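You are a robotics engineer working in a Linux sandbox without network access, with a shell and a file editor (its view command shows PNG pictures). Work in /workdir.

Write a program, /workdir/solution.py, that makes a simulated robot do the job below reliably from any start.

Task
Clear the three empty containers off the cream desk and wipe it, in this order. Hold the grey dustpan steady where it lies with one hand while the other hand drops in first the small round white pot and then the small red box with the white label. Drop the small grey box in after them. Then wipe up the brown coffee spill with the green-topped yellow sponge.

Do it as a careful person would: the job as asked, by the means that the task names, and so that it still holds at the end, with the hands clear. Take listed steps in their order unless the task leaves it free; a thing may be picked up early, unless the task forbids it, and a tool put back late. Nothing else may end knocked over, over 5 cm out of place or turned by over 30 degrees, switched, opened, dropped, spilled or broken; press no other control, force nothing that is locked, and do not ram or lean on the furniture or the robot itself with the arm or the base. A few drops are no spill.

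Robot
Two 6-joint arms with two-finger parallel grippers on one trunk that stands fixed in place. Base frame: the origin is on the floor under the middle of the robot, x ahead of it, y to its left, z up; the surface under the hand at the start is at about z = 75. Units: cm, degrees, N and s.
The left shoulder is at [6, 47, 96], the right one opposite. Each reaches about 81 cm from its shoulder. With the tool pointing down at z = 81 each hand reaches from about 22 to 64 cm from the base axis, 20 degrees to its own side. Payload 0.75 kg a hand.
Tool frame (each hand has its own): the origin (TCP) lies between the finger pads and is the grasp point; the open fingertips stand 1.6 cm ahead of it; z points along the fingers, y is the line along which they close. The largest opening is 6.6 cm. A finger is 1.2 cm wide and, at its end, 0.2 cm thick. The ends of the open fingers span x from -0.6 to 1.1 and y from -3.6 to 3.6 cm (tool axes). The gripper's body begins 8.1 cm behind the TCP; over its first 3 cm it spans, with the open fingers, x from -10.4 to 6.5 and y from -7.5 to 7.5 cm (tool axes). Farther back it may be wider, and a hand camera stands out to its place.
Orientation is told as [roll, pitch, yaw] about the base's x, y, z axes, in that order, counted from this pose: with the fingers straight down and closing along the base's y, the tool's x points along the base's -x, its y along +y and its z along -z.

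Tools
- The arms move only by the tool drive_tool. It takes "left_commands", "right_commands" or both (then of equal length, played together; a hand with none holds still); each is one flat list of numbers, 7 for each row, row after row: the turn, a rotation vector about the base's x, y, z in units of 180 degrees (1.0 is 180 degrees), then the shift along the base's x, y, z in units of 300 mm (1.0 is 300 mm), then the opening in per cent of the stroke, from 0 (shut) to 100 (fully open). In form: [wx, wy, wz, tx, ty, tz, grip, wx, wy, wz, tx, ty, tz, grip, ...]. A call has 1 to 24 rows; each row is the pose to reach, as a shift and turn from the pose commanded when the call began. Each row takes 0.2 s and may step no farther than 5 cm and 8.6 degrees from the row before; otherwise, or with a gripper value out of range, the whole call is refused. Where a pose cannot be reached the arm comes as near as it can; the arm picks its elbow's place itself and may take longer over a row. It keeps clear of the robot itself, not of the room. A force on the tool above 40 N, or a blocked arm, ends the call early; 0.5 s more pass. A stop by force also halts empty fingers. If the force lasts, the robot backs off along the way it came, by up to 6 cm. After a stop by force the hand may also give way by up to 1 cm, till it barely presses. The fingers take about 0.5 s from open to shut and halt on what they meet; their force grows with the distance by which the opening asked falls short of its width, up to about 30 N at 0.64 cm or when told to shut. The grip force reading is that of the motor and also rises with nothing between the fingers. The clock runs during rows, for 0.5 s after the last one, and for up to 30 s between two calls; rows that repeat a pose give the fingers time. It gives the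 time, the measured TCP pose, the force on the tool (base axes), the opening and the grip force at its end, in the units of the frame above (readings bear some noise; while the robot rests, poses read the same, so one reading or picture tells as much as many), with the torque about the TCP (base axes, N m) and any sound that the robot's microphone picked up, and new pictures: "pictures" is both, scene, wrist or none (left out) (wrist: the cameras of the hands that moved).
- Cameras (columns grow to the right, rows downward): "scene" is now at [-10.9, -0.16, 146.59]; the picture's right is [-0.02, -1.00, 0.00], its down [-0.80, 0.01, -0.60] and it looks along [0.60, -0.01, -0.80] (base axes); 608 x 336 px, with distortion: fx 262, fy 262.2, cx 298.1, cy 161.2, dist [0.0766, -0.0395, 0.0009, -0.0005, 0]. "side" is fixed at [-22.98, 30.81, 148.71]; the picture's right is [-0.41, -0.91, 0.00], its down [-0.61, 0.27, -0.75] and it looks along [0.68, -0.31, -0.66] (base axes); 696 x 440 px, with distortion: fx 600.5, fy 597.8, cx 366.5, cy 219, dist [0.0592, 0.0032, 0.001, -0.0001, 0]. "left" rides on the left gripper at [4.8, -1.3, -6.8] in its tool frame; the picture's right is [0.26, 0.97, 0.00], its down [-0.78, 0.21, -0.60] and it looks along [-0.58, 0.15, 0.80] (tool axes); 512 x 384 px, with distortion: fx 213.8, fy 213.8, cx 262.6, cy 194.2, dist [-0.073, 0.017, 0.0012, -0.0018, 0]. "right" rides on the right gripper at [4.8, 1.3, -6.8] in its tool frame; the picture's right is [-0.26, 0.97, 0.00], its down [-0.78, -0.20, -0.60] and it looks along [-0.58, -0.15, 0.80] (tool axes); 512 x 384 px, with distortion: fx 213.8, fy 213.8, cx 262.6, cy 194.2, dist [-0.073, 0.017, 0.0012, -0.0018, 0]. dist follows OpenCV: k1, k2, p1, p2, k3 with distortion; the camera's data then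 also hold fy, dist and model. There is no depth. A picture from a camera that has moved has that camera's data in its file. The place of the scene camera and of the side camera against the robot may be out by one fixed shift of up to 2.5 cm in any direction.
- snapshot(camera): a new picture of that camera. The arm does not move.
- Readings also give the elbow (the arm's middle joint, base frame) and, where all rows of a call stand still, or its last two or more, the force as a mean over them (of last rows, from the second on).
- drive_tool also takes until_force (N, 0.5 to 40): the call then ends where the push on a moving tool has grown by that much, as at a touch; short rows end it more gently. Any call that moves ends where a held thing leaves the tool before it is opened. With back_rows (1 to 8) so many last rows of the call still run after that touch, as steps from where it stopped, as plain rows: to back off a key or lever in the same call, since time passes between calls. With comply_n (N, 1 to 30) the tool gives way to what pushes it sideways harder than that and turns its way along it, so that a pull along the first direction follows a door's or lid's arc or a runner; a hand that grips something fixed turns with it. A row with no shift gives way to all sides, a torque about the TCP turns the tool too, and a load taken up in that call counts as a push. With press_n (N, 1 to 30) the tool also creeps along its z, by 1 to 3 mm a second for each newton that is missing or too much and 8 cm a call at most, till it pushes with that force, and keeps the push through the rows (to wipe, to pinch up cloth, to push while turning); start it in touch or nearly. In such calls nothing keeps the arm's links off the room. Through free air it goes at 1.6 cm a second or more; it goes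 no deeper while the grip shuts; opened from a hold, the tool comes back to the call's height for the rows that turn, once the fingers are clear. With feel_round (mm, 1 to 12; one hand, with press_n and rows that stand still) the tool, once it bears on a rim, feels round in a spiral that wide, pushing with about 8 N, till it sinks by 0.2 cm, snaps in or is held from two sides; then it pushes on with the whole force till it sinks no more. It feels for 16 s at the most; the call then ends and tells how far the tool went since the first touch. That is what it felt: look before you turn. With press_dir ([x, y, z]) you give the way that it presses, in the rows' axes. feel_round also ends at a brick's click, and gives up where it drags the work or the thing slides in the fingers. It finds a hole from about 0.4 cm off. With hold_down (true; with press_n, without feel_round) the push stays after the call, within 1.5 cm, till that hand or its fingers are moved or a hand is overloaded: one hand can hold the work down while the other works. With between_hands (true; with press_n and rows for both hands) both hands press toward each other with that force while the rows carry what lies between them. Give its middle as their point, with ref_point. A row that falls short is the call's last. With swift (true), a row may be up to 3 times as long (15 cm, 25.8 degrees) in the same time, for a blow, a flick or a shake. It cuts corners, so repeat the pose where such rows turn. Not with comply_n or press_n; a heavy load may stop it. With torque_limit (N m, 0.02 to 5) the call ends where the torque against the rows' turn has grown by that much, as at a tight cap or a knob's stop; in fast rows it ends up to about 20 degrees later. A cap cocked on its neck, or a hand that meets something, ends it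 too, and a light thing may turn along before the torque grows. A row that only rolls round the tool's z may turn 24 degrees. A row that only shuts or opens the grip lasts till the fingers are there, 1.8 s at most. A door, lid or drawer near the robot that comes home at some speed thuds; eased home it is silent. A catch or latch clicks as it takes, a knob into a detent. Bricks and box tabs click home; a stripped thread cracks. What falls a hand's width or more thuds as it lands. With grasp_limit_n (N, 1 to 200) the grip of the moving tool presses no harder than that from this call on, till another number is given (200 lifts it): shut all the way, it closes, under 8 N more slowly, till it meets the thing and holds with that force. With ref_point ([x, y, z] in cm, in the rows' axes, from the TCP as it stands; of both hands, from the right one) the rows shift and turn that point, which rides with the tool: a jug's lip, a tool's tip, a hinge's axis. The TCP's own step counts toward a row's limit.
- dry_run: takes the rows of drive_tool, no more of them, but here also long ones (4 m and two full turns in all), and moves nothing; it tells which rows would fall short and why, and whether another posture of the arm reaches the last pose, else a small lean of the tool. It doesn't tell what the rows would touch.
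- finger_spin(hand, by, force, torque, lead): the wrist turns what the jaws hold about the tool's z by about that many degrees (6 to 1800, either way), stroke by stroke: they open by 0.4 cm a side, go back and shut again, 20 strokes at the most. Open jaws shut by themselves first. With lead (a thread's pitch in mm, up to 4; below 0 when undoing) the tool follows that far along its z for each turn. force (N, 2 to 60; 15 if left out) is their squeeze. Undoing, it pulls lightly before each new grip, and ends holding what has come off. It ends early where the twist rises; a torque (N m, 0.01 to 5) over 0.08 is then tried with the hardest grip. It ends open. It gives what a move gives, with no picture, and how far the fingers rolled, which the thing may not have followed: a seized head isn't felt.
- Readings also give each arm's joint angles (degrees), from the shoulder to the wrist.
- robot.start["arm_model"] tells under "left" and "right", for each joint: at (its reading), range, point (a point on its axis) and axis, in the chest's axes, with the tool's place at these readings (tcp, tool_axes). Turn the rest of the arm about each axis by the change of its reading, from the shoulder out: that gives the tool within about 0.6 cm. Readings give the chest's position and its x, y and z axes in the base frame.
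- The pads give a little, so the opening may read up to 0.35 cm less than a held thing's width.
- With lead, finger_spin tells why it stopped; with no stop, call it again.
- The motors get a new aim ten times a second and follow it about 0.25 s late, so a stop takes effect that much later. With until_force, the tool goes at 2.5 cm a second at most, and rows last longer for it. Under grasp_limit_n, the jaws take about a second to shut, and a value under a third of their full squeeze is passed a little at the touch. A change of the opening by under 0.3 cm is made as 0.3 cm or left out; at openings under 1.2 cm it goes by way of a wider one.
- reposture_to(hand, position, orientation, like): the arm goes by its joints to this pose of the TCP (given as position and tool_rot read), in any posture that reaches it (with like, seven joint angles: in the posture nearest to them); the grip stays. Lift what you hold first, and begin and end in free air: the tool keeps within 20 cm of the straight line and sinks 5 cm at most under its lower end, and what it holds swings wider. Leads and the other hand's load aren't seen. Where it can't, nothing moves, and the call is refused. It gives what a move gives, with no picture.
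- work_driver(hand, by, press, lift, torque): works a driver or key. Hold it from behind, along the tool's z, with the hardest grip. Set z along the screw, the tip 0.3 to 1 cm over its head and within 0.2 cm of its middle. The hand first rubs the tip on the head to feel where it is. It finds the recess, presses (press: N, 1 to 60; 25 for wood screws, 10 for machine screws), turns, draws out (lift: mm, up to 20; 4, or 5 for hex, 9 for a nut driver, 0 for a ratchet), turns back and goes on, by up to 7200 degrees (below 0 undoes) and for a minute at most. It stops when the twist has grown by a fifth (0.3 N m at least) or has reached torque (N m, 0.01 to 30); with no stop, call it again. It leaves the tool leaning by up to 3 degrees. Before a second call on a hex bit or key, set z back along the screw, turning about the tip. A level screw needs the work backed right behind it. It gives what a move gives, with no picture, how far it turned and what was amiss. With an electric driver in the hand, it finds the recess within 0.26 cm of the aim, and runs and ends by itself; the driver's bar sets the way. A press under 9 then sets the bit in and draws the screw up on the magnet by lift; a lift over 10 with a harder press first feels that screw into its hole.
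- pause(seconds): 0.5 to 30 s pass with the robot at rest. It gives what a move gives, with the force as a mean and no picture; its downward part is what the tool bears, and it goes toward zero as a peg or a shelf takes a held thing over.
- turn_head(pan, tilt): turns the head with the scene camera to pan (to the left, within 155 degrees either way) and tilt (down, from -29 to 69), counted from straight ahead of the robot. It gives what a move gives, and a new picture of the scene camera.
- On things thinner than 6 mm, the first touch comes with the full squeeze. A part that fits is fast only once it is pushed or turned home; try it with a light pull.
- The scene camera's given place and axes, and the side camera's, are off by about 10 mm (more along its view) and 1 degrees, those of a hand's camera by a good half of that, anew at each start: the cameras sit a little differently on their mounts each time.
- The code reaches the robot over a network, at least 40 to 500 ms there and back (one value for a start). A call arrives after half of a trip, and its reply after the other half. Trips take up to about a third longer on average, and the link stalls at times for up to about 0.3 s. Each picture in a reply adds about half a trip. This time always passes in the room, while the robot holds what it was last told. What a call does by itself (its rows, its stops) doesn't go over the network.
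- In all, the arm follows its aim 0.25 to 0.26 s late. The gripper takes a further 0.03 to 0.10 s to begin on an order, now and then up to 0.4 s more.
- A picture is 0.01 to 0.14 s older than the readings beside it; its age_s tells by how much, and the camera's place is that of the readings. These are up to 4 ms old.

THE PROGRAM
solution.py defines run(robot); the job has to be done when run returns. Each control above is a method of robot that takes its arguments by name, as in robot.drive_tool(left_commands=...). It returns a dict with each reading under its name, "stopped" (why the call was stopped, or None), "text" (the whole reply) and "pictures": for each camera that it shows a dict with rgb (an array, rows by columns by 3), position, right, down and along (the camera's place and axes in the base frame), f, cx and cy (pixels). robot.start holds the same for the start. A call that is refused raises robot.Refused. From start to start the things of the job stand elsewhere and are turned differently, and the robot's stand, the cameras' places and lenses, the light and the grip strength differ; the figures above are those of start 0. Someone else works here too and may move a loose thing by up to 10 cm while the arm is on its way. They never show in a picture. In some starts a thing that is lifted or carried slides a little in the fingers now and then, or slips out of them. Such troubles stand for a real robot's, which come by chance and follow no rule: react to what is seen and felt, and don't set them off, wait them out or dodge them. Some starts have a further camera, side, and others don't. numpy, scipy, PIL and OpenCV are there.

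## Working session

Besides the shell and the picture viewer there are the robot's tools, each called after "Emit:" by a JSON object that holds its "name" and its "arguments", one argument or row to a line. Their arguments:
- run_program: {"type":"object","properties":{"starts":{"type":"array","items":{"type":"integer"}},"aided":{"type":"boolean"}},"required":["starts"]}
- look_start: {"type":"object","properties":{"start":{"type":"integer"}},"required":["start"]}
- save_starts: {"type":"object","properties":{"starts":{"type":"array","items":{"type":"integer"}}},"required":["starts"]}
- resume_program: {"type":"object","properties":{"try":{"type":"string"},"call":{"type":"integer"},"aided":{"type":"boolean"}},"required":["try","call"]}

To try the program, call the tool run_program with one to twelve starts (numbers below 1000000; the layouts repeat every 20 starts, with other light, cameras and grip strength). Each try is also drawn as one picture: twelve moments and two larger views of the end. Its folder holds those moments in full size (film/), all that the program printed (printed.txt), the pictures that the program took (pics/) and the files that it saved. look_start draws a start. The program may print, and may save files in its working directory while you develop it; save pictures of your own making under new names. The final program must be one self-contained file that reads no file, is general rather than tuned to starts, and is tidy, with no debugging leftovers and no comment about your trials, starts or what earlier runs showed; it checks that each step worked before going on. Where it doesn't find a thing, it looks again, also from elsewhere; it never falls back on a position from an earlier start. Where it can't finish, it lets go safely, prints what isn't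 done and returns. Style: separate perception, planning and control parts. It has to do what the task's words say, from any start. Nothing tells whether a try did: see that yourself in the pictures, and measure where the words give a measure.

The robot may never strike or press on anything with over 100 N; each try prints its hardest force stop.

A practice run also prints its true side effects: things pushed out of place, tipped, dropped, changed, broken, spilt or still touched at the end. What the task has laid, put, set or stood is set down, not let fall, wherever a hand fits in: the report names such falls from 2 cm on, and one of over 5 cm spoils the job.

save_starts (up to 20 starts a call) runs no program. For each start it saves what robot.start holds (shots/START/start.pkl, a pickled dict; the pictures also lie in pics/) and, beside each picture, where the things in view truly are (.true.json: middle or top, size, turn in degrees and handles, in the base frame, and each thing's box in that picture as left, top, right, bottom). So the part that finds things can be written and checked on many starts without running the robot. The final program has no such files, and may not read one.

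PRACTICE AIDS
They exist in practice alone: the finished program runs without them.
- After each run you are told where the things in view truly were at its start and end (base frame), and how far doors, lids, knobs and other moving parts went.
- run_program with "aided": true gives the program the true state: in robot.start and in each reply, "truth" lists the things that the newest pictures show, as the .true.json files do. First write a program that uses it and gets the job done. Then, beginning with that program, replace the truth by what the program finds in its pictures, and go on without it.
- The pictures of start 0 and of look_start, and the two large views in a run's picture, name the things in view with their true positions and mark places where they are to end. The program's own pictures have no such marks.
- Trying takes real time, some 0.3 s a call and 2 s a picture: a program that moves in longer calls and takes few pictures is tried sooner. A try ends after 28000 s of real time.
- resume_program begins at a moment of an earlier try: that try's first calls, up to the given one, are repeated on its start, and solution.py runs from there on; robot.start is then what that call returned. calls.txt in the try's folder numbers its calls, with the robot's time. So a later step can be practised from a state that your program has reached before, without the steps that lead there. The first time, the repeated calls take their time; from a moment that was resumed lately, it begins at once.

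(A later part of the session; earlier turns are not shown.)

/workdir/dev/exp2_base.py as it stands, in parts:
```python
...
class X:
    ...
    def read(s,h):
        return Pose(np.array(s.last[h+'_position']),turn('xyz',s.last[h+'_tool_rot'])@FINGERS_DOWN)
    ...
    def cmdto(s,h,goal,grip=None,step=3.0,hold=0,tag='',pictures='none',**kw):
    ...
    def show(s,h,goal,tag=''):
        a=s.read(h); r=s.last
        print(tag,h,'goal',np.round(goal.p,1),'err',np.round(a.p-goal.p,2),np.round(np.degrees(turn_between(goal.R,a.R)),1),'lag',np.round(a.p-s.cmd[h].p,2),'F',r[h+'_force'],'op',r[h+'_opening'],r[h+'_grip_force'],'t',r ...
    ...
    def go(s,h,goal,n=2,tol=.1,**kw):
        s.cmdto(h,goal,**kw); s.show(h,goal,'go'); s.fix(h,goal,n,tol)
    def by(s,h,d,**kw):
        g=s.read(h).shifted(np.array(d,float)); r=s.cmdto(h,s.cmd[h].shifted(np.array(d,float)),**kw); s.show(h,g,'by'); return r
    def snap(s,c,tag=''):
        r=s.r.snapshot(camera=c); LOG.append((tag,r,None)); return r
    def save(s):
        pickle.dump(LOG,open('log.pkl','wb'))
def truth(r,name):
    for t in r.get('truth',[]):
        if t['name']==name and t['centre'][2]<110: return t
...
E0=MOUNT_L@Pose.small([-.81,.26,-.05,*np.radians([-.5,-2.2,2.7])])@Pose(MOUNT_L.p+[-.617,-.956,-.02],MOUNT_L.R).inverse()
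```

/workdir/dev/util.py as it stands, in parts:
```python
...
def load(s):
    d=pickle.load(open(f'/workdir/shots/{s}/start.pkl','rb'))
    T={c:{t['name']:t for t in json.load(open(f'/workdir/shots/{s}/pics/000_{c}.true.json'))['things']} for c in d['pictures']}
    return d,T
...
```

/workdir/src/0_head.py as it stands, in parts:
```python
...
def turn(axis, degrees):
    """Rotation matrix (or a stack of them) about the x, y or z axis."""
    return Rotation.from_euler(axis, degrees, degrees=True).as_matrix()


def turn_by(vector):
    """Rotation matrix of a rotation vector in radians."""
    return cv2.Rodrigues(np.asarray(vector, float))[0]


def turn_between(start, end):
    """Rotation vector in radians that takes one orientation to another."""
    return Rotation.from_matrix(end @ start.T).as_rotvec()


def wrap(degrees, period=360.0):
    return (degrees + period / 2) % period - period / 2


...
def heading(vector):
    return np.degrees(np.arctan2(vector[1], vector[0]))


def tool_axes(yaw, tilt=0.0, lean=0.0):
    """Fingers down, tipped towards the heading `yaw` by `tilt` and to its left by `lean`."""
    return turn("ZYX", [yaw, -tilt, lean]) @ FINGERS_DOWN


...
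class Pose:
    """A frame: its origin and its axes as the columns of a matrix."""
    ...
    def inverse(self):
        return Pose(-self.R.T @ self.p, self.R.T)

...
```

View /workdir/view/a.png

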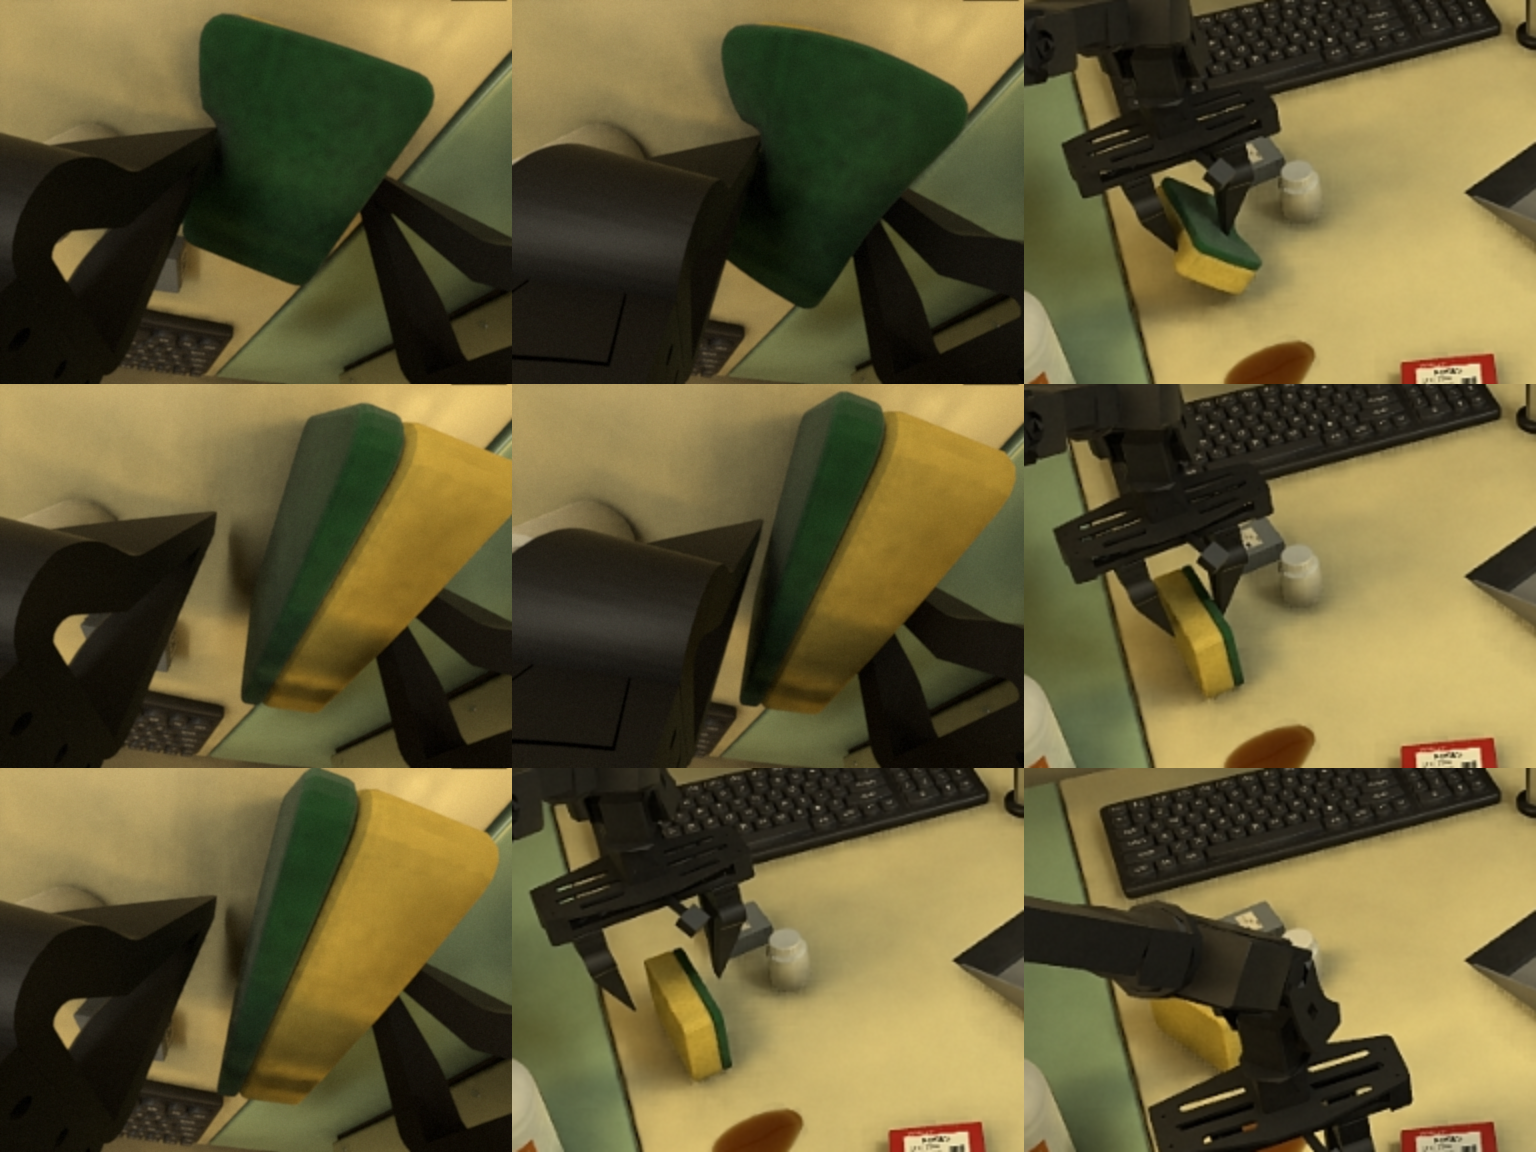

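```bash
cd /workdir && cat > dev/e4.py <<'EOF'
def spongepose(r):
    t=truth(r,'sponge'); c=np.array(t['corners'])[:,:2]; e=max([c[1]-c[0],c[2]-c[1]],key=np.linalg.norm)
    return np.array(t['centre']),wrap(heading(e),180)
def run(robot):
    x=X(robot)
    try:
        x.cmdto('right',Pose(np.array([30,-30,108.]),tool_axes(30)))
        x.cmdto('left',Pose(np.array([44,22,100.]),tool_axes(0)))
        Ei=E0.inverse()
        T=lambda p,R:Pose(np.array(p,float),R)@Ei
        def to(g,tag='to',**kw):
            a=x.read('left')
            x.cmdto('left',Pose(x.cmd['left'].p+g.p-a.p,turn_by(turn_between(a.R,g.R))@x.cmd['left'].R),step=1,**kw); x.show('left',g,tag)
        def down(c,R,zs):
            for z in zs: to(T([c[0],c[1],z],R),'down')
        for side,off,dz in ((1,0.45,0.3),(-1,-0.45,-.3),(1,-.45,-.3),(-1,.45,.3),(1,0,0)):
            r=x.snap('side','pre'); c,yaw=spongepose(r); print('sponge',c,yaw,'side',side,'off',off,dz)
            if c[2]>77: return
            left=turn('z',yaw)[:,1]
            def P(out,z,lean):
                R=tool_axes(yaw,0,-side*lean); tip=np.r_[c[:2],z+dz]+side*left*(3.2+out+off)
                return T(tip-R@[0.25,side*3.3,1.6],R)
            x.go('left',P(.7,83,15),n=0,grip=100)
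            for out,z,lean in ((.7,81,15),(.7,79.5,15),(.7,78.3,15),(.7,77.3,15),(.1,77.3,15),(-.4,77.3,15),(-.6,77.3,12),(-.8,77.3,9),(-1,77.3,6),(-1.15,77.2,3),(-1.25,77,0),(-1.25,76.3-dz,0)):
                to(P(out,z,lean),f'{out} {z} {lean}')
                if lean==9: r=x.snap('left','mid')
            r=x.snap('left','down'); print(truth(r,'sponge'))
            x.by('left',[0,0,0],grip=55,hold=3); r=x.snap('left','grip'); print(truth(r,'sponge'))
            x.by('left',[0,0,6],step=1.5); r=x.snap('side','lift'); print(truth(r,'sponge'))
            R=tool_axes(7)
            if off:
                down([49.3,27],R,(81,79.5,78.5,77.9)); x.by('left',[0,0,0],grip=100,hold=3);x.by('left',[0,0,8],step=1.5)
        def arc(a,z,rad=36.9,yaw=-33):
            return T([6+rad*np.cos(np.radians(a)),47+rad*np.sin(np.radians(a)),z],tool_axes(yaw+a+33))
        x.go('left',arc(-45,84),n=0)
        for z in (81,79.5,78.5,77.9,77.5): to(arc(-45,z))
        x.snap('side','wipe')
        for seq in ((-39,-33,-27),(-33,-39,-45),(-39,-33,-27),(-33,-39,-45)):
            for a in seq: to(arc(a,77.5))
            r=x.snap('side','wipe'); print(truth(r,'sponge'))
        x.by('left',[0,0,8],step=1.5); x.go('left',T([49.3,27,84],tool_axes(7)),n=0); x.snap('side','end'); x.snap('left','end')
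        down([49.3,27],R,(81,79.5,78.5,77.9)); x.by('left',[0,0,0],grip=100,hold=3);x.by('left',[0,0,12],step=1.5); x.snap('side','end'); x.snap('left','end')
    finally:
        x.save()
EOF
cat src/0_head.py dev/exp2_base.py dev/e4.py > solution.py
```

```text
(no output)
```

Emit:
{"name": "run_program", "arguments": {
  "starts": [0],
  "aided": true
}}

```text
start 0: the program ran to its end; ended at 158 s after 161 calls; force stops 0; side effects: none; picture: runs/005_start0/film.png
truly, at the start (base frame, cm): dustpan middle [38.1, -11.5, 78.2], turned 22.0 degrees; tablet pot middle [52.7, 19.8, 77.5], turned 110.0 degrees; spare parts box middle [29.8, 15.0, 75.9], turned -107.0 degrees; washer box middle [59.7, 22.6, 76.0], turned -170.0 degrees; sponge middle [49.3, 28.0, 76.6]; alcohol spray bottle trigger middle [39.7, 40.5, 94.5], turned to -0.0 degrees (shut 0.0, open 20.0); degasser power switch middle [35.0, 54.9, 104.9], turned to -7.0 degrees (shut -7.0, open 7.0); short stack detector power switch middle [35.0, 54.0, 91.8], turned to -7.0 degrees (shut -7.0, open 7.0); alcohol spray bottle middle [40.2, 43.5, 87.0], turned 80.0 degrees; short stack detector zero key middle [35.3, 58.0, 93.6], slid to -0.0 (shut 0.0, open 0.3); short stack detector lamp key middle [35.3, 58.0, 91.4], slid to -0.0 (shut 0.0, open 0.3); short stack pump power switch middle [35.0, 54.0, 78.2], turned to -7.0 degrees (shut -7.0, open 7.0); short stack pump test key middle [35.3, 58.0, 80.0], slid to -0.0 (shut 0.0, open 0.3); spare leak tray middle [59.1, 63.0, 110.9], turned -129.0 degrees; short stack pump run key middle [35.3, 58.0, 77.8], slid to -0.0 (shut 0.0, open 0.3); desk drawer middle [45.3, 5.5, 61.0], slid to 0.0 (shut 0.0, open 30.0)
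truly, at the end (base frame, cm): dustpan middle [38.1, -11.5, 78.2], turned 22.0 degrees; tablet pot middle [52.8, 19.7, 77.5], turned 110.0 degrees; spare parts box middle [32.4, 14.7, 76.7], turned -27.0 degrees; washer box middle [59.7, 22.6, 76.0], turned -170.0 degrees; sponge middle [48.3, 27.3, 76.6]; alcohol spray bottle trigger middle [39.7, 40.5, 94.5], turned to -0.0 degrees (shut 0.0, open 20.0); alcohol spray bottle middle [40.2, 43.5, 87.0], turned 80.0 degrees; short stack detector power switch middle [35.0, 54.0, 91.8], turned to -7.0 degrees (shut -7.0, open 7.0); short stack pump power switch middle [35.0, 54.0, 78.2], turned to -7.0 degrees (shut -7.0, open 7.0); computer power key middle [50.9, -39.5, 85.0], slid to -0.0 (shut 0.0, open 0.3); keyboard middle [76.0, 13.0, 76.3], turned -90.0 degrees; short stack detector lamp key middle [35.3, 58.0, 91.4], slid to -0.0 (shut 0.0, open 0.3); short stack detector zero key middle [35.3, 58.0, 93.6], slid to -0.0 (shut 0.0, open 0.3); desk drawer middle [45.3, 5.5, 61.0], slid to 0.0 (shut 0.0, open 30.0); short stack pump test key middle [35.3, 58.0, 80.0], slid to -0.0 (shut 0.0, open 0.3); short stack pump run key middle [35.3, 58.0, 77.8], slid to -0.0 (shut 0.0, open 0.3)
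truly, parts that move: alcohol spray bottle trigger turns from 0 (shut) to 20 (open) degrees: -0 at the start, -0 to -0 on the way, -0 at the end; degasser power switch turns from -7 (shut) to 7 (open) degrees: -7 at the start, -7 to -7 on the way, -7 at the end; short stack detector power switch turns from -7 (shut) to 7 (open) degrees: -7 at the start, -7 to -7 on the way, -7 at the end; short stack detector zero key slides from 0 (shut) to 3 (open) mm: -0 at the start, -0 to -0 on the way, -0 at the end; short stack detector lamp key slides from 0 (shut) to 3 (open) mm: -0 at the start, -0 to -0 on the way, -0 at the end; short stack pump power switch turns from -7 (shut) to 7 (open) degrees: -7 at the start, -7 to -7 on the way, -7 at the end; short stack pump test key slides from 0 (shut) to 3 (open) mm: -0 at the start, -0 to -0 on the way, -0 at the end; short stack pump run key slides from 0 (shut) to 3 (open) mm: -0 at the start, -0 to -0 on the way, -0 at the end
6, 3.0, 8.2] op 3.8 8.1 t 133.9
to left goal [32.2 20.9 77.3] err [-0.01  0.01 -0.17] [-0.1 -0.1  0. ] lag [0.78 0.33 0.66] F [6.0, 1.7, 4.3] op 3.8 8.4 t 135.6
{'name': 'sponge', 'centre': [32.1, 21.0, 76.6], 'corners': [[37.4, 20.3, 75.4], [31.1, 26.2, 75.3], [26.9, 21.7, 77.8], [33.1, 15.7, 77.8]], 'top_z': 78.3}
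to left goal [34.7 23.8 77.3] err [-0.85 -0.71 -0.15] [ 0.1  0.5 -0.8] lag [-0.07 -0.37  0.52] F [-4.6, -1.5, 1.2] op 3.8 8.2 t 137.3
to left goal [37.  26.9 77.3] err [-0.14 -0.04 -0.12] [0.  0.3 0.2] lag [-0.2  -0.41  0.4 ] F [-2.7, -3.8, 2.9] op 3.8 8.1 t 138.9
to left goal [38.9 30.3 77.3] err [-0.02  0.07 -0.06] [-0.1  0.1  0.2] lag [-0.22 -0.34  0.35] F [-1.0, -3.3, 3.1] op 3.8 7.9 t 140.3
{'name': 'sponge', 'centre': [38.8, 30.3, 76.6], 'corners': [[44.0, 31.3, 77.8], [36.3, 34.9, 77.8], [33.7, 29.3, 75.3], [41.4, 25.6, 75.4]], 'top_z': 78.3}
to left goal [37.  26.9 77.3] err [ 0.48  0.76 -0.07] [ 0.4 -0.2  0.4] lag [0.27 0.43 0.28] F [-0.5, 3.6, -0.8] op 3.8 8.3 t 141.9
to left goal [34.7 23.8 77.3] err [ 0.07  0.07 -0.05] [ 0.4 -0.3 -0.2] lag [0.34 0.5  0.23] F [3.9, -0.4, -1.3] op 3.8 7.3 t 143.5
to left goal [32.2 20.9 77.3] err [-0.06  0.   -0.02] [0.  0.4 0.1] lag [0.28 0.5  0.22] F [4.4, -0.5, -1.0] op 3.8 7.4 t 145.2
{'name': 'sponge', 'centre': [32.0, 21.0, 76.6], 'corners': [[37.3, 20.3, 75.4], [31.1, 26.2, 75.3], [26.8, 21.7, 77.8], [33.1, 15.8, 76.9]], 'top_z': 78.3}
by left goal [32.1 20.9 85.3] err [-0.32 -0.2  -0.82] [ 0.3  0.8 -0.4] lag [-0.04  0.3  -0.6 ] F [-1.4, -0.1, -10.8] op 3.77 7.3 t 147.1
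go left goal [49.3 27.  83.8] err [ 0.03 -0.1   0.61] [-0.4 -0.8 -0.5] lag [ 0.03 -0.1   0.61] F [-15.9, 6.4, 0.8] op 3.77 7.5 t 149.3
down left goal [49.3 27.  80.8] err [ 0.4  -0.11  0.23] [-0.1 -0.2  0.3] lag [ 0.44 -0.21  0.85] F [3.3, -1.8, 5.3] op 3.77 7.6 t 151.1
down left goal [49.3 27.  79.3] err [-0.01  0.08  0.13] [0.1 0.2 0.4] lag [ 0.43 -0.13  0.98] F [4.1, -0.6, 5.8] op 3.77 7.6 t 152.1
down left goal [49.3 27.  78.3] err [-0.02 -0.01 -0.07] [-0.   0.1  0. ] lag [ 0.42 -0.13  0.91] F [4.2, -1.6, 5.8] op 3.77 7.5 t 153.1
down left goal [49.3 27.  77.7] err [0.02 0.   0.13] [-0.1  0.1  0. ] lag [ 0.44 -0.13  1.05] F [2.5, -1.5, 5.8] op 3.77 7.1 t 154.0
by left goal [49.4 27.  77.8] err [-0.04  0.04 -0.15] [ 0.2 -0.1 -0. ] lag [ 0.4  -0.09  0.9 ] F [3.3, -1.1, 5.7] op 6.58 0.0 t 155.6
by left goal [49.3 27.1 89.7] err [-0.32  0.06 -2.33] [ 1.   2.3 -0. ] lag [ 0.08 -0.03 -1.43] F [-0.7, 0.3, -9.3] op 6.58 0.1 t 157.8
```

```bash
cd /workdir && cut -c1-190 runs/005_start0/printed.txt | sed -n '1,17p;100,142p'; grep -A1 -E "^-1.25 7[56]|^sponge" runs/005_start0/printed.txt | grep -E "sponge" | cut -c1-200; python -c "
import pickle,cv2,numpy as np
L=pickle.load(open('runs/005_start0/log.pkl','rb'))
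ims=[r['pictures']['left']['rgb'][:,:,::-1] for t,r,_ in L[1:] if 'left' in r['pictures'] and t=='down']
sd=[cv2.resize(r['pictures']['side']['rgb'][200:392,110:366,::-1],(512,384)) for t,r,_ in L[1:] if 'side' in r['pictures'] and t in('wipe','end')]
print(len(ims),len(sd))
sel=ims+sd
cv2.imwrite('view/a.png',cv2.resize(np.vstack([np.hstack(sel[i:i+4]) for i in (0,4,8)]),None,fx=.8,fy=.8))
"
```

```text
sponge [49.3 28.  76.6] 7.0457691248674905 side 1 off 0.45 0.3
go left goal [49.4 29.6 85.5] err [-0.17  0.06  0.39] [ 0.3 -0.7  0. ] lag [-0.17  0.06  0.39] F [3.5, -0.9, 5.2] op 6.61 0.1 t 6.5
0.7 81 15 left goal [49.4 29.6 83.5] err [ 0.01  0.   -0.13] [-0.3  0.2  0.3] lag [-0.16  0.07  0.26] F [2.4, -1.1, 5.8] op 6.61 0.1 t 7.7
0.7 79.5 15 left goal [49.4 29.6 82. ] err [0.   0.07 0.01] [-0.1  0.2 -0.2] lag [-0.15  0.14  0.26] F [3.0, -0.4, 5.5] op 6.61 0.0 t 8.7
0.7 78.3 15 left goal [49.4 29.6 80.8] err [-0.03  0.09  0.1 ] [ 0.  -0.4  0. ] lag [-0.18  0.23  0.36] F [3.4, -0.1, 5.3] op 6.61 0.1 t 9.7
0.7 77.3 15 left goal [49.4 29.6 79.8] err [-0.34  0.05 -0.27] [0.3 0.8 0.1] lag [-0.52  0.28  0.09] F [-11.8, 3.3, 3.2] op 6.61 0.0 t 10.7
0.1 77.3 15 left goal [49.5 29.  79.8] err [-0.08  0.05 -0.06] [0.  0.2 0. ] lag [-0.6   0.33  0.03] F [-10.6, 4.3, 4.3] op 6.61 0.1 t 11.6
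-0.4 77.3 15 left goal [49.5 28.5 79.8] err [ 0.1   0.04 -0.02] [-0.1 -0.1  0. ] lag [-0.5   0.37  0.01] F [-14.9, 6.5, 2.6] op 6.61 0.1 t 12.4
-0.6 77.3 12 left goal [49.6 28.2 79.6] err [ 0.14 -0.04 -0.06] [-0.2 -0.4 -0. ] lag [-0.36  0.34 -0.06] F [-15.2, 5.3, 2.5] op 6.61 0.0 t 13.2
-0.8 77.3 9 left goal [49.6 27.9 79.5] err [0.   0.   0.09] [-0.1 -0.1  0. ] lag [-0.36  0.34  0.04] F [-15.8, 6.0, 2.3] op 6.61 0.0 t 14.0
-1 77.3 6 left goal [49.6 27.6 79.3] err [-0.   -0.03 -0.08] [ 0.4 -0.1 -0.1] lag [-0.37  0.31 -0.04] F [-14.8, 7.2, 2.0] op 6.61 0.0 t 15.1
-1.15 77.2 3 left goal [49.7 27.4 79.1] err [ 0.07  0.05 -0.01] [-0.2  0.3  0. ] lag [-0.3   0.36 -0.06] F [-16.0, 7.2, 1.3] op 6.61 0.1 t 15.9
-1.25 77 0 left goal [49.7 27.2 78.7] err [-0.05 -0.06  0.08] [-0.1  0.1 -0. ] lag [-0.35  0.31  0.03] F [-15.0, 7.5, 3.3] op 6.61 0.2 t 16.7
-1.25 76.0 0 left goal [49.7 27.2 77.7] err [-0.05  0.   -0.07] [ 0.3  0.1 -0.2] lag [-0.41  0.31 -0.04] F [-14.9, 7.2, 3.2] op 6.61 0.1 t 17.7
{'name': 'sponge', 'centre': [49.3, 27.1, 76.6], 'corners': [[54.1, 24.7, 75.3], [53.3, 30.6, 75.3], [44.4, 29.5, 76.7], [45.2, 23.5, 75.3]], 'top_z': 78.2}
by left goal [49.6 27.2 77.6] err [ 0.04 -0.01 -0.02] [0. 0. 0.] lag [-0.37  0.3  -0.06] F [-6.6, 3.5, 4.0] op 3.83 7.6 t 19.5
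{'name': 'sponge', 'centre': [49.3, 27.1, 76.6], 'corners': [[53.9, 24.6, 75.3], [53.1, 30.8, 75.4], [44.6, 29.6, 75.3], [45.4, 23.5, 75.3]], 'top_z': 78.3}
down left goal [49.3 27.  77.7] err [0.01 0.01 0.21] [ 0.1 -0.   0. ] lag [0.46 0.06 1.45] F [-4.5, 0.8, 12.3] op 3.77 7.5 t 98.6
by left goal [49.4 27.1 77.9] err [-0.21  0.12 -0.75] [ 0.5  0.7 -0. ] lag [0.25 0.18 0.7 ] F [-0.3, 1.4, 3.3] op 6.55 0.1 t 100.2
by left goal [49.1 27.2 85.2] err [-0.72  0.26 -2.15] [ 1.1  2.3 -0.1] lag [-0.47  0.44 -1.45] F [-1.6, 0.8, -8.4] op 6.55 0.0 t 102.1
sponge [48.1 27.5 76.6] 7.0457691248674905 side 1 off 0 0
go left goal [48.3 28.6 85.2] err [-0.17  0.13 -0.84] [0.7 1.3 0.1] lag [-0.17  0.13 -0.84] F [16.6, -5.8, -4.3] op 6.55 0.1 t 103.6
0.7 81 15 left goal [48.3 28.6 83.2] err [0.1  0.06 0.58] [-0.2 -0.7 -0.1] lag [-0.08  0.19 -0.26] F [11.8, -2.7, -1.0] op 6.55 0.2 t 104.6
0.7 79.5 15 left goal [48.3 28.6 81.7] err [ 0.28 -0.05  1.14] [-0.6 -1.4 -0.1] lag [0.2  0.14 0.87] F [3.7, -0.5, 6.2] op 6.55 0.1 t 105.8
0.7 78.3 15 left goal [48.3 28.6 80.5] err [-0.14  0.11 -0.08] [-0.2  0.2  0.1] lag [0.06 0.25 0.79] F [-1.7, 1.8, 5.0] op 6.55 0.0 t 107.0
0.7 77.3 15 left goal [48.3 28.6 79.5] err [-0.25  0.15 -0.2 ] [0.2 0.6 0.2] lag [-0.19  0.4   0.59] F [-7.7, 2.8, 4.5] op 6.55 0.1 t 107.8
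0.1 77.3 15 left goal [48.3 28.  79.5] err [-0.13 -0.07 -0.15] [ 0.   0.2 -0.4] lag [-0.32  0.33  0.44] F [-12.6, 5.7, 4.5] op 6.55 0.1 t 108.7
-0.4 77.3 15 left goal [48.4 27.5 79.5] err [-0.01  0.06 -0.01] [-0.1 -0.1  0.1] lag [-0.33  0.39  0.43] F [-12.4, 5.5, 4.9] op 6.55 0.0 t 109.5
-0.6 77.3 12 left goal [48.4 27.2 79.3] err [ 0.22 -0.05  0.02] [ 0.  -0.5  0.2] lag [-0.1   0.34  0.44] F [-14.1, 6.1, 3.8] op 6.55 0.0 t 110.3
-0.8 77.3 9 left goal [48.5 26.9 79.2] err [-0.   -0.07 -0.1 ] [ 0.1  0.3 -0.3] lag [-0.11  0.27  0.35] F [-14.9, 6.6, 2.8] op 6.55 0.1 t 111.1
-1 77.3 6 left goal [48.5 26.6 79. ] err [0.05 0.05 0.07] [ 0.  -0.5  0.3] lag [-0.06  0.32  0.42] F [-13.7, 6.6, 3.1] op 6.55 0.0 t 112.1
-1.15 77.2 3 left goal [48.5 26.4 78.8] err [-0.03  0.11  0.02] [-0.1  0.4 -0.1] lag [-0.09  0.43  0.43] F [-15.3, 7.7, 2.7] op 6.55 0.1 t 112.9
-1.25 77 0 left goal [48.5 26.2 78.4] err [-0.04 -0.1   0.07] [-0.1 -0.4 -0. ] lag [-0.12  0.34  0.51] F [-15.6, 8.1, 2.5] op 6.58 0.8 t 113.7
-1.25 76.3 0 left goal [48.5 26.2 77.7] err [-0.08 -0.05 -0.11] [ 0.4  0.5 -0.1] lag [-0.2   0.29  0.4 ] F [-14.3, 8.2, 4.0] op 6.55 0.1 t 114.6
{'name': 'sponge', 'centre': [48.4, 26.1, 76.6], 'corners': [[53.3, 23.9, 75.3], [52.3, 29.8, 76.7], [43.5, 28.4, 76.7], [44.4, 22.5, 75.3]], 'top_z': 78.2}
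STOPPED stopped in row 4 (left hand): the held thing left the tool; the commanded pose is now the measured one
by left goal [48.5 26.2 77.6] err [ 0.03 -0.08  0.08] [-0.   0.2 -0. ] lag [0. 0. 0.] F [-8.6, 4.2, 0.4] op 3.77 7.4 t 116.7
{'name': 'sponge', 'centre': [48.4, 26.1, 76.7], 'corners': [[53.2, 23.7, 75.3], [52.1, 29.8, 75.4], [43.7, 28.5, 75.4], [44.7, 22.4, 75.4]], 'top_z': 78.3}
by left goal [48.5 26.1 83.7] err [-0.3   0.12 -1.5 ] [0.8 1.2 0.1] lag [-0.3   0.12 -1.5 ] F [-1.1, 1.2, -8.6] op 3.77 7.3 t 118.3
{'name': 'sponge', 'centre': [48.1, 26.2, 81.0], 'corners': [[52.9, 23.9, 82.1], [51.8, 30.0, 79.7], [43.4, 28.7, 79.9], [44.4, 22.5, 79.9]], 'top_z': 82.8}
go left goal [32.2 20.9 83.8] err [ 0.35  0.16 -0.22] [0.1 1.2 0.5] lag [ 0.35  0.16 -0.22] F [10.8, -10.3, -5.1] op 3.77 7.6 t 120.7
to left goal [32.2 20.9 80.8] err [ 0.15 -0.32  1.29] [-1.4 -1.4 -0.5] lag [ 0.49 -0.16  1.08] F [1.7, -2.5, 6.1] op 3.77 7.5 t 121.9
to left goal [32.2 20.9 79.3] err [-0.16  0.03 -0.21] [ 0.2  0.1 -0.1] lag [ 0.33 -0.13  0.87] F [-1.5, 2.0, 6.5] op 3.77 7.7 t 123.2
to left goal [32.2 20.9 78.3] err [-0.11  0.02  0.07] [ 0.2  0.1 -0.1] lag [ 0.22 -0.11  0.94] F [-4.3, 4.0, 7.7] op 3.77 7.3 t 124.1
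to left goal [32.2 20.9 77.7] err [-0.05 -0.02  0.13] [0.1 0.  0. ] lag [ 0.17 -0.13  1.08] F [-5.2, 5.0, 8.8] op 3.77 7.6 t 124.9
to left goal [32.2 20.9 77.3] err [ 0.18 -0.08  0.17] [-0.3 -0.3  0.1] lag [ 0.34 -0.21  1.25] F [-1.9, 1.4, 10.1] op 3.77 7.7 t 125.8
to left goal [34.7 23.8 77.3] err [-0.11 -0.36 -0.05] [-0.6  0.2 -0.3] lag [ 0.24 -0.56  1.21] F [-6.4, -0.5, 11.5] op 3.8 7.9 t 127.4
to left goal [37.  26.9 77.3] err [ 0.06 -0.2  -0.1 ] [-0.1 -0.2  0. ] lag [ 0.3  -0.76  1.11] F [-3.0, -3.9, 7.7] op 3.8 8.0 t 129.0
to left goal [38.9 30.3 77.3] err [-0.04 -0.04 -0.08] [0.2 0.1 0. ] lag [ 0.27 -0.8   1.03] F [-8.5, -0.8, 7.1] op 3.8 8.1 t 130.6
{'name': 'sponge', 'centre': [38.8, 30.2, 76.6], 'corners': [[44.0, 31.1, 77.9], [36.2, 34.8, 77.8], [33.6, 29.2, 75.3], [41.3, 25.5, 75.4]], 'top_z': 78.3}
to left goal [37.  26.9 77.3] err [ 0.52  0.93 -0.08] [ 0.6 -0.   0.7] lag [0.79 0.14 0.96] F [1.2, 4.4, 7.0] op 3.8 8.1 t 132.2
to left goal [34.7 23.8 77.3] err [ 0.    0.18 -0.13] [ 0.2  0.3 -0.2] lag [0.79 0.32 0.83] F [2.6, 3.0, 8.2] op 3.8 8.1 t 133.9
to left goal [32.2 20.9 77.3] err [-0.01  0.01 -0.17] [-0.1 -0.1  0. ] lag [0.78 0.33 0.66] F [6.0, 1.7, 4.3] op 3.8 8.4 t 135.6
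{'name': 'sponge', 'centre': [32.1, 21.0, 76.6], 'corners': [[37.4, 20.3, 75.4], [31.1, 26.2, 75.3], [26.9, 21.7, 77.8], [33.1, 15.7, 77.8]], 'top_z': 78.3}
to left goal [34.7 23.8 77.3] err [-0.85 -0.71 -0.15] [ 0.1  0.5 -0.8] lag [-0.07 -0.37  0.52] F [-4.6, -1.5, 1.2] op 3.8 8.2 t 137.3
to left goal [37.  26.9 77.3] err [-0.14 -0.04 -0.12] [0.  0.3 0.2] lag [-0.2  -0.41  0.4 ] F [-2.7, -3.8, 2.9] op 3.8 8.1 t 138.9
to left goal [38.9 30.3 77.3] err [-0.02  0.07 -0.06] [-0.1  0.1  0.2] lag [-0.22 -0.34  0.35] F [-1.0, -3.3, 3.1] op 3.8 7.9 t 140.3
{'name': 'sponge', 'centre': [38.8, 30.3, 76.6], 'corners': [[44.0, 31.3, 77.8], [36.3, 34.9, 77.8], [33.7, 29.3, 75.3], [41.4, 25.6, 75.4]], 'top_z': 78.3}
to left goal [37.  26.9 77.3] err [ 0.48  0.76 -0.07] [ 0.4 -0.2  0.4] lag [0.27 0.43 0.28] F [-0.5, 3.6, -0.8] op 3.8 8.3 t 141.9
to left goal [34.7 23.8 77.3] err [ 0.07  0.07 -0.05] [ 0.4 -0.3 -0.2] lag [0.34 0.5  0.23] F [3.9, -0.4, -1.3] op 3.8 7.3 t 143.5
sponge [49.3 28.  76.6] 7.0457691248674905 side 1 off 0.45 0.3
{'name': 'sponge', 'centre': [49.3, 27.1, 76.6], 'corners': [[54.1, 24.7, 75.3], [53.3, 30.6, 75.3], [44.4, 29.5, 76.7], [45.2, 23.5, 75.3]], 'top_z': 78.2}
sponge [48.6 27.3 76.6] 3.179830119864249 side -1 off -0.45 -0.3
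{'name': 'sponge', 'centre': [48.6, 29.0, 77.0], 'corners': [[53.4, 26.2, 76.3], [52.7, 32.6, 77.7], [44.0, 31.8, 77.7], [44.4, 25.4, 76.5]], 'top_z': 79.2}
sponge [48.7 27.1 76.6] 7.678963807368689 side 1 off -0.45 -0.3
{'name': 'sponge', 'centre': [49.2, 25.3, 76.6], 'corners': [[54.2, 23.2, 75.3], [53.1, 29.1, 75.3], [44.3, 27.5, 75.3], [45.3, 21.6, 77.9]], 'top_z': 78.2}
sponge [49.  27.5 76.6] 3.8568009855898424 side -1 off 0.45 0.3
{'name': 'sponge', 'centre': [49.1, 28.4, 76.6], 'corners': [[53.8, 25.7, 75.3], [53.4, 31.7, 77.9], [44.5, 31.1, 76.7], [44.9, 25.1, 77.9]], 'top_z': 78.2}
sponge [48.1 27.5 76.6] 7.0457691248674905 side 1 off 0 0
{'name': 'sponge', 'centre': [48.4, 26.1, 76.6], 'corners': [[53.3, 23.9, 75.3], [52.3, 29.8, 76.7], [43.5, 28.4, 76.7], [44.4, 22.5, 75.3]], 'top_z': 78.2}
5 7
```

View /workdir/view/a.png

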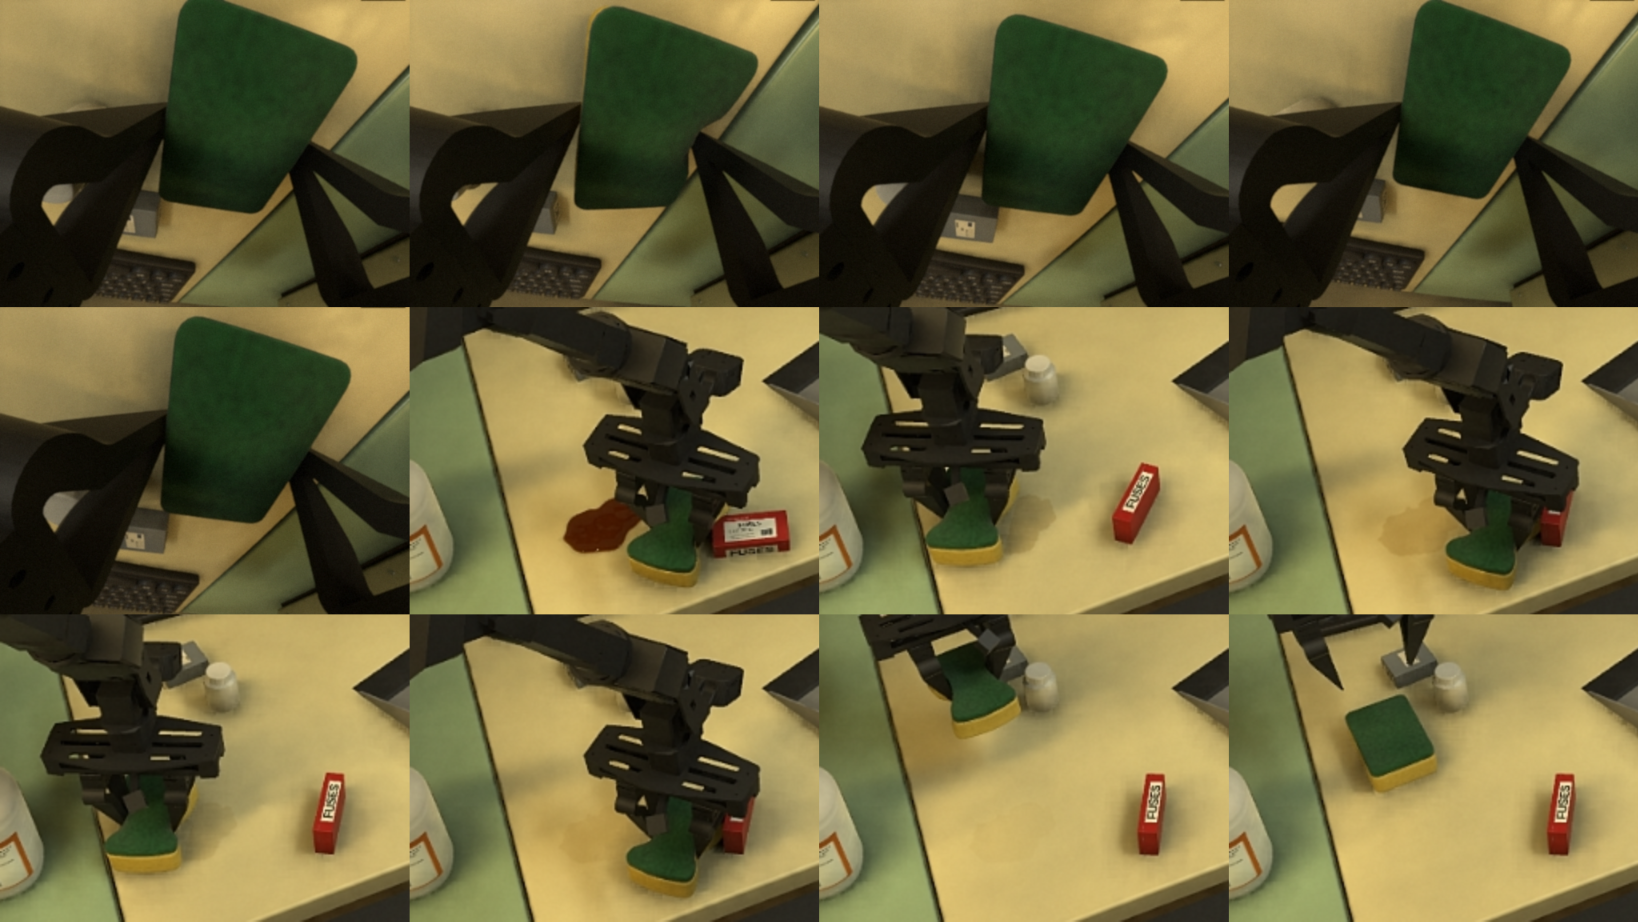

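```bash
cd /workdir && cut -c1-190 runs/005_start0/printed.txt | sed -n '26,42p'; python -c "
import pickle,cv2,numpy as np
L=pickle.load(open('runs/005_start0/log.pkl','rb'))
ims=[r['pictures']['left']['rgb'][:,:,::-1] for t,r,_ in L[1:] if 'left' in r['pictures'] and t in('mid',)]
e=[r['pictures']['left']['rgb'][:,:,::-1] for t,r,_ in L[1:] if 'left' in r['pictures'] and t in('end',)]
sd=[r['pictures']['side']['rgb'] for t,r,_ in L[1:] if 'side' in r['pictures'] and t in('pre','wipe','end')]
a=sd[0].astype(float)
for b in sd[-7:]: print([b[330:340,c:c+8].reshape(-1,3).mean(0).round() for c in (216,228,240)],b[300:306,260:270].reshape(-1,3).mean(0).round())
z=cv2.resize(np.clip((sd[-1][290:386,170:298,::-1].astype(float)-[60,140,170])*4+128,0,255).astype(np.uint8),(512,384))
sel=ims[:3]+e+[z]
cv2.imwrite('view/a.png',np.vstack([np.hstack(sel[i:i+3]) for i in (0,3)]))
"
```

```text
sponge [48.6 27.3 76.6] 3.179830119864249 side -1 off -0.45 -0.3
go left goal [48.9 26.7 84.9] err [-0.36  0.24 -0.16] [-0.3 -0.2 -0.2] lag [-0.36  0.24 -0.16] F [-16.0, 10.1, -0.6] op 6.61 0.0 t 30.4
0.7 81 15 left goal [48.9 26.7 82.9] err [-0.11  0.11  0.16] [ 0.4  0.3 -0.1] lag [-0.48  0.35 -0.01] F [-14.6, 8.7, 3.1] op 6.61 0.0 t 31.4
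0.7 79.5 15 left goal [48.9 26.7 81.4] err [ 0.21 -0.14  0.22] [ 0.1 -0.2  0.1] lag [-0.27  0.22  0.21] F [-2.3, 2.2, 5.0] op 6.61 0.0 t 32.4
0.7 78.3 15 left goal [48.9 26.7 80.2] err [ 0.08 -0.15  0.04] [-0.3 -0.3 -0.1] lag [-0.19  0.07  0.24] F [3.9, -2.9, 5.1] op 6.61 0.2 t 33.5
0.7 77.3 15 left goal [48.9 26.7 79.2] err [-0.13 -0.04 -0.06] [-0.   0.2 -0.1] lag [-0.33  0.03  0.18] F [-2.0, 0.0, 3.7] op 6.61 0.1 t 34.5
0.1 77.3 15 left goal [48.9 27.3 79.2] err [-0.01 -0.05 -0.31] [0.  0.4 0. ] lag [-0.34 -0.02 -0.14] F [6.3, -4.5, 3.5] op 6.61 0.2 t 35.3
-0.4 77.3 15 left goal [48.9 27.8 79.2] err [-0.28  0.   -0.97] [ 0.5  0.5 -0.2] lag [-0.62 -0.01 -1.11] F [15.4, -11.1, -3.9] op 6.61 0.1 t 36.1
-0.6 77.3 12 left goal [48.8 28.1 79.1] err [-0.14  0.27 -0.52] [0.7 0.6 0.3] lag [-0.75  0.26 -1.63] F [16.9, -10.7, -4.7] op 6.61 0.0 t 36.9
-0.8 77.3 9 left goal [48.8 28.5 78.9] err [0.04 0.13 0.09] [0.1 0.1 0.3] lag [-0.71  0.39 -1.55] F [17.3, -8.6, -5.3] op 6.61 0.1 t 37.8
-1 77.3 6 left goal [48.8 28.7 78.7] err [-0.03 -0.05  0.14] [-0.1  0.2 -0.2] lag [-0.74  0.33 -1.4 ] F [16.7, -8.6, -5.5] op 6.61 0.0 t 38.7
-1.15 77.2 3 left goal [48.8 29.  78.5] err [ 0.05 -0.07  0.18] [-0.2 -0.4  0.3] lag [-0.69  0.26 -1.22] F [15.8, -7.8, -4.3] op 6.61 0.1 t 39.5
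-1.25 77 0 left goal [48.8 29.2 78.1] err [ 0.13 -0.1   0.18] [-0.1  0.1  0.2] lag [-0.56  0.17 -1.04] F [14.8, -8.0, -2.7] op 6.61 0.1 t 40.4
-1.25 76.6 0 left goal [48.8 29.2 77.7] err [ 0.09 -0.13  0.33] [-0.6 -0.4 -0.3] lag [-0.47  0.04 -0.71] F [12.7, -5.7, -0.3] op 6.61 0.1 t 41.2
{'name': 'sponge', 'centre': [48.6, 29.0, 77.0], 'corners': [[53.4, 26.2, 76.3], [52.7, 32.6, 77.7], [44.0, 31.8, 77.7], [44.4, 25.4, 76.5]], 'top_z': 79.2}
STOPPED stopped in row 3 (left hand): the held thing left the tool; the commanded pose is now the measured one
by left goal [48.9 29.  78. ] err [-0.1   0.21 -0.14] [ 0.1  0.1 -0.2] lag [0. 0. 0.] F [-5.5, 1.1, 1.1] op 3.77 7.0 t 43.5
[array([72., 29.,  4.]), array([70., 25.,  2.]), array([66., 26.,  3.])] [36. 33. 24.]
[array([55., 57., 33.]), array([111., 100.,  59.]), array([141., 123.,  72.])] [159. 147.  96.]
[array([177., 143.,  69.]), array([175., 142.,  68.]), array([162., 130.,  62.])] [33. 30. 21.]
[array([61., 61., 36.]), array([118., 107.,  65.]), array([149., 133.,  80.])] [162. 150.  96.]
[array([184., 152.,  76.]), array([182., 149.,  74.]), array([169., 138.,  68.])] [33. 30. 22.]
[array([210., 183., 107.]), array([206., 181., 106.]), array([202., 177., 105.])] [204. 182. 110.]
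[array([213., 186., 110.]), array([208., 184., 109.]), array([205., 181., 109.])] [206. 183. 111.]
```

View /workdir/view/a.png

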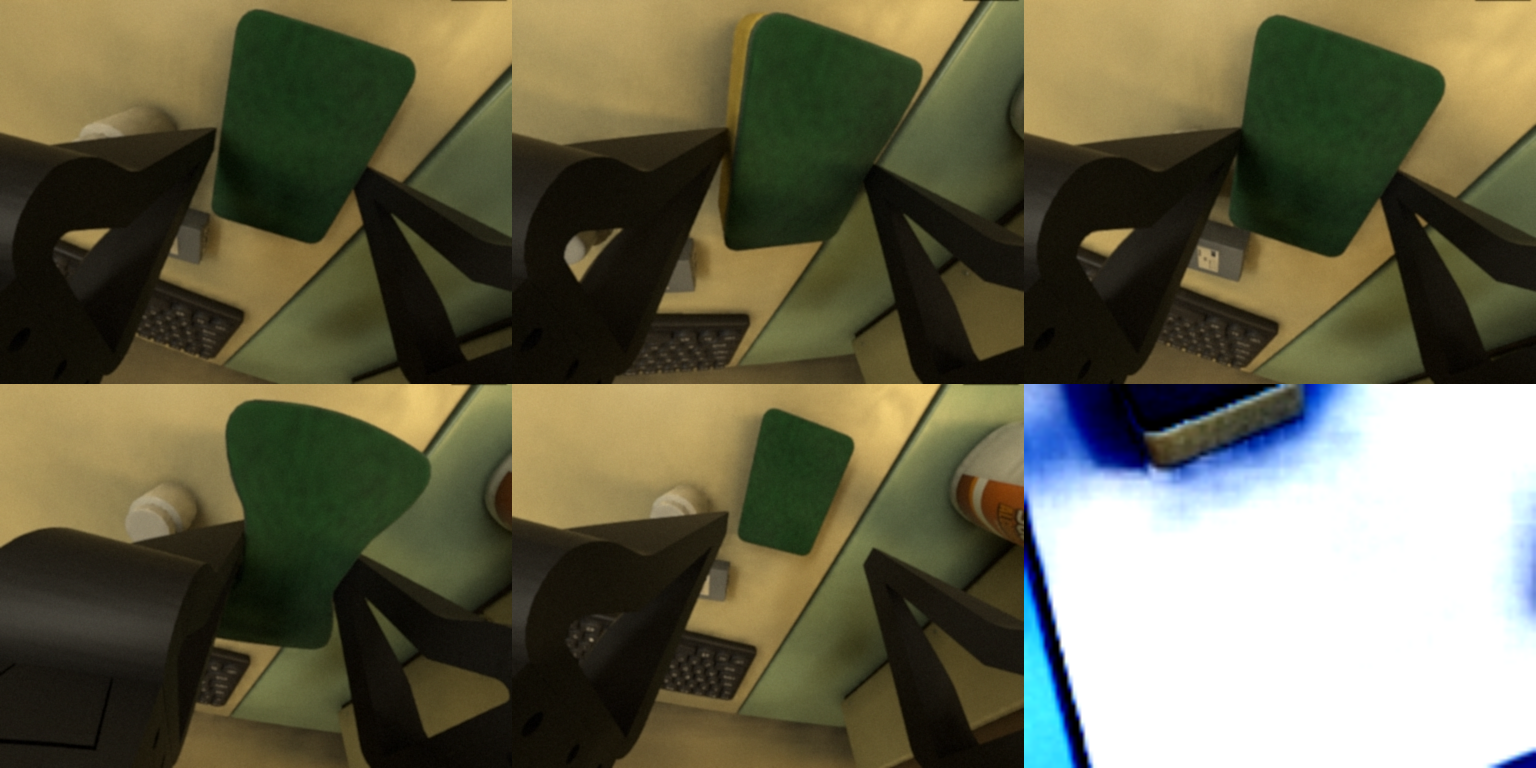

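```bash
cd /workdir && cat > dev/e5.py <<'EOF'
def run(robot):
    x=X(robot)
    try:
        x.cmdto('right',Pose(np.array([25,-35,112.]),tool_axes(30)))
        x.cmdto('left',Pose(np.array([44,18,100.]),tool_axes(-30)))
        a=np.radians(-48)
        P=lambda rad,z,tilt:Pose(np.array([6+rad*np.cos(a),47+rad*np.sin(a),z]),tool_axes(-48,tilt))
        for z,tilt in ((88,20),(83,35),(92,35),(84,45)):
            base=59+20*np.sin(np.radians(tilt))
            x.cmdto('left',P(base-12,z+3,tilt))
            for rad in base+np.array([-5,-3,-2,-1,0,1,2,4,-3,-6]):
                r=x.cmdto('left',P(rad,z,tilt)); x.show('left',P(rad,z,tilt),f'r{rad:.1f} tilt{tilt}'); print('    ',r['left_joint angles'],[l for l in r['text'].split('\n') if 'reach' in l],[k for k in r if 'reach' in k or 'short' in k])
        x.cmdto('left',Pose(np.array([40,18,100.]),tool_axes(-30)))
        for p,yaw in (([20,30,110],-50),([14,22,112],-70),([8,20,112],-90),([20,30,120],-50)):
            g=Pose(np.array(p,float),tool_axes(yaw)); r=x.cmdto('left',g,pictures='scene',tag='park'); x.show('left',g); print(r['left_joint angles'],r['left_elbow'],[l for l in r['text'].split('\n') if 'reach' in l])
    finally:
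        x.save()
EOF
cat src/0_head.py dev/exp2_base.py dev/e5.py > solution.py
```

```text
(no output)
```

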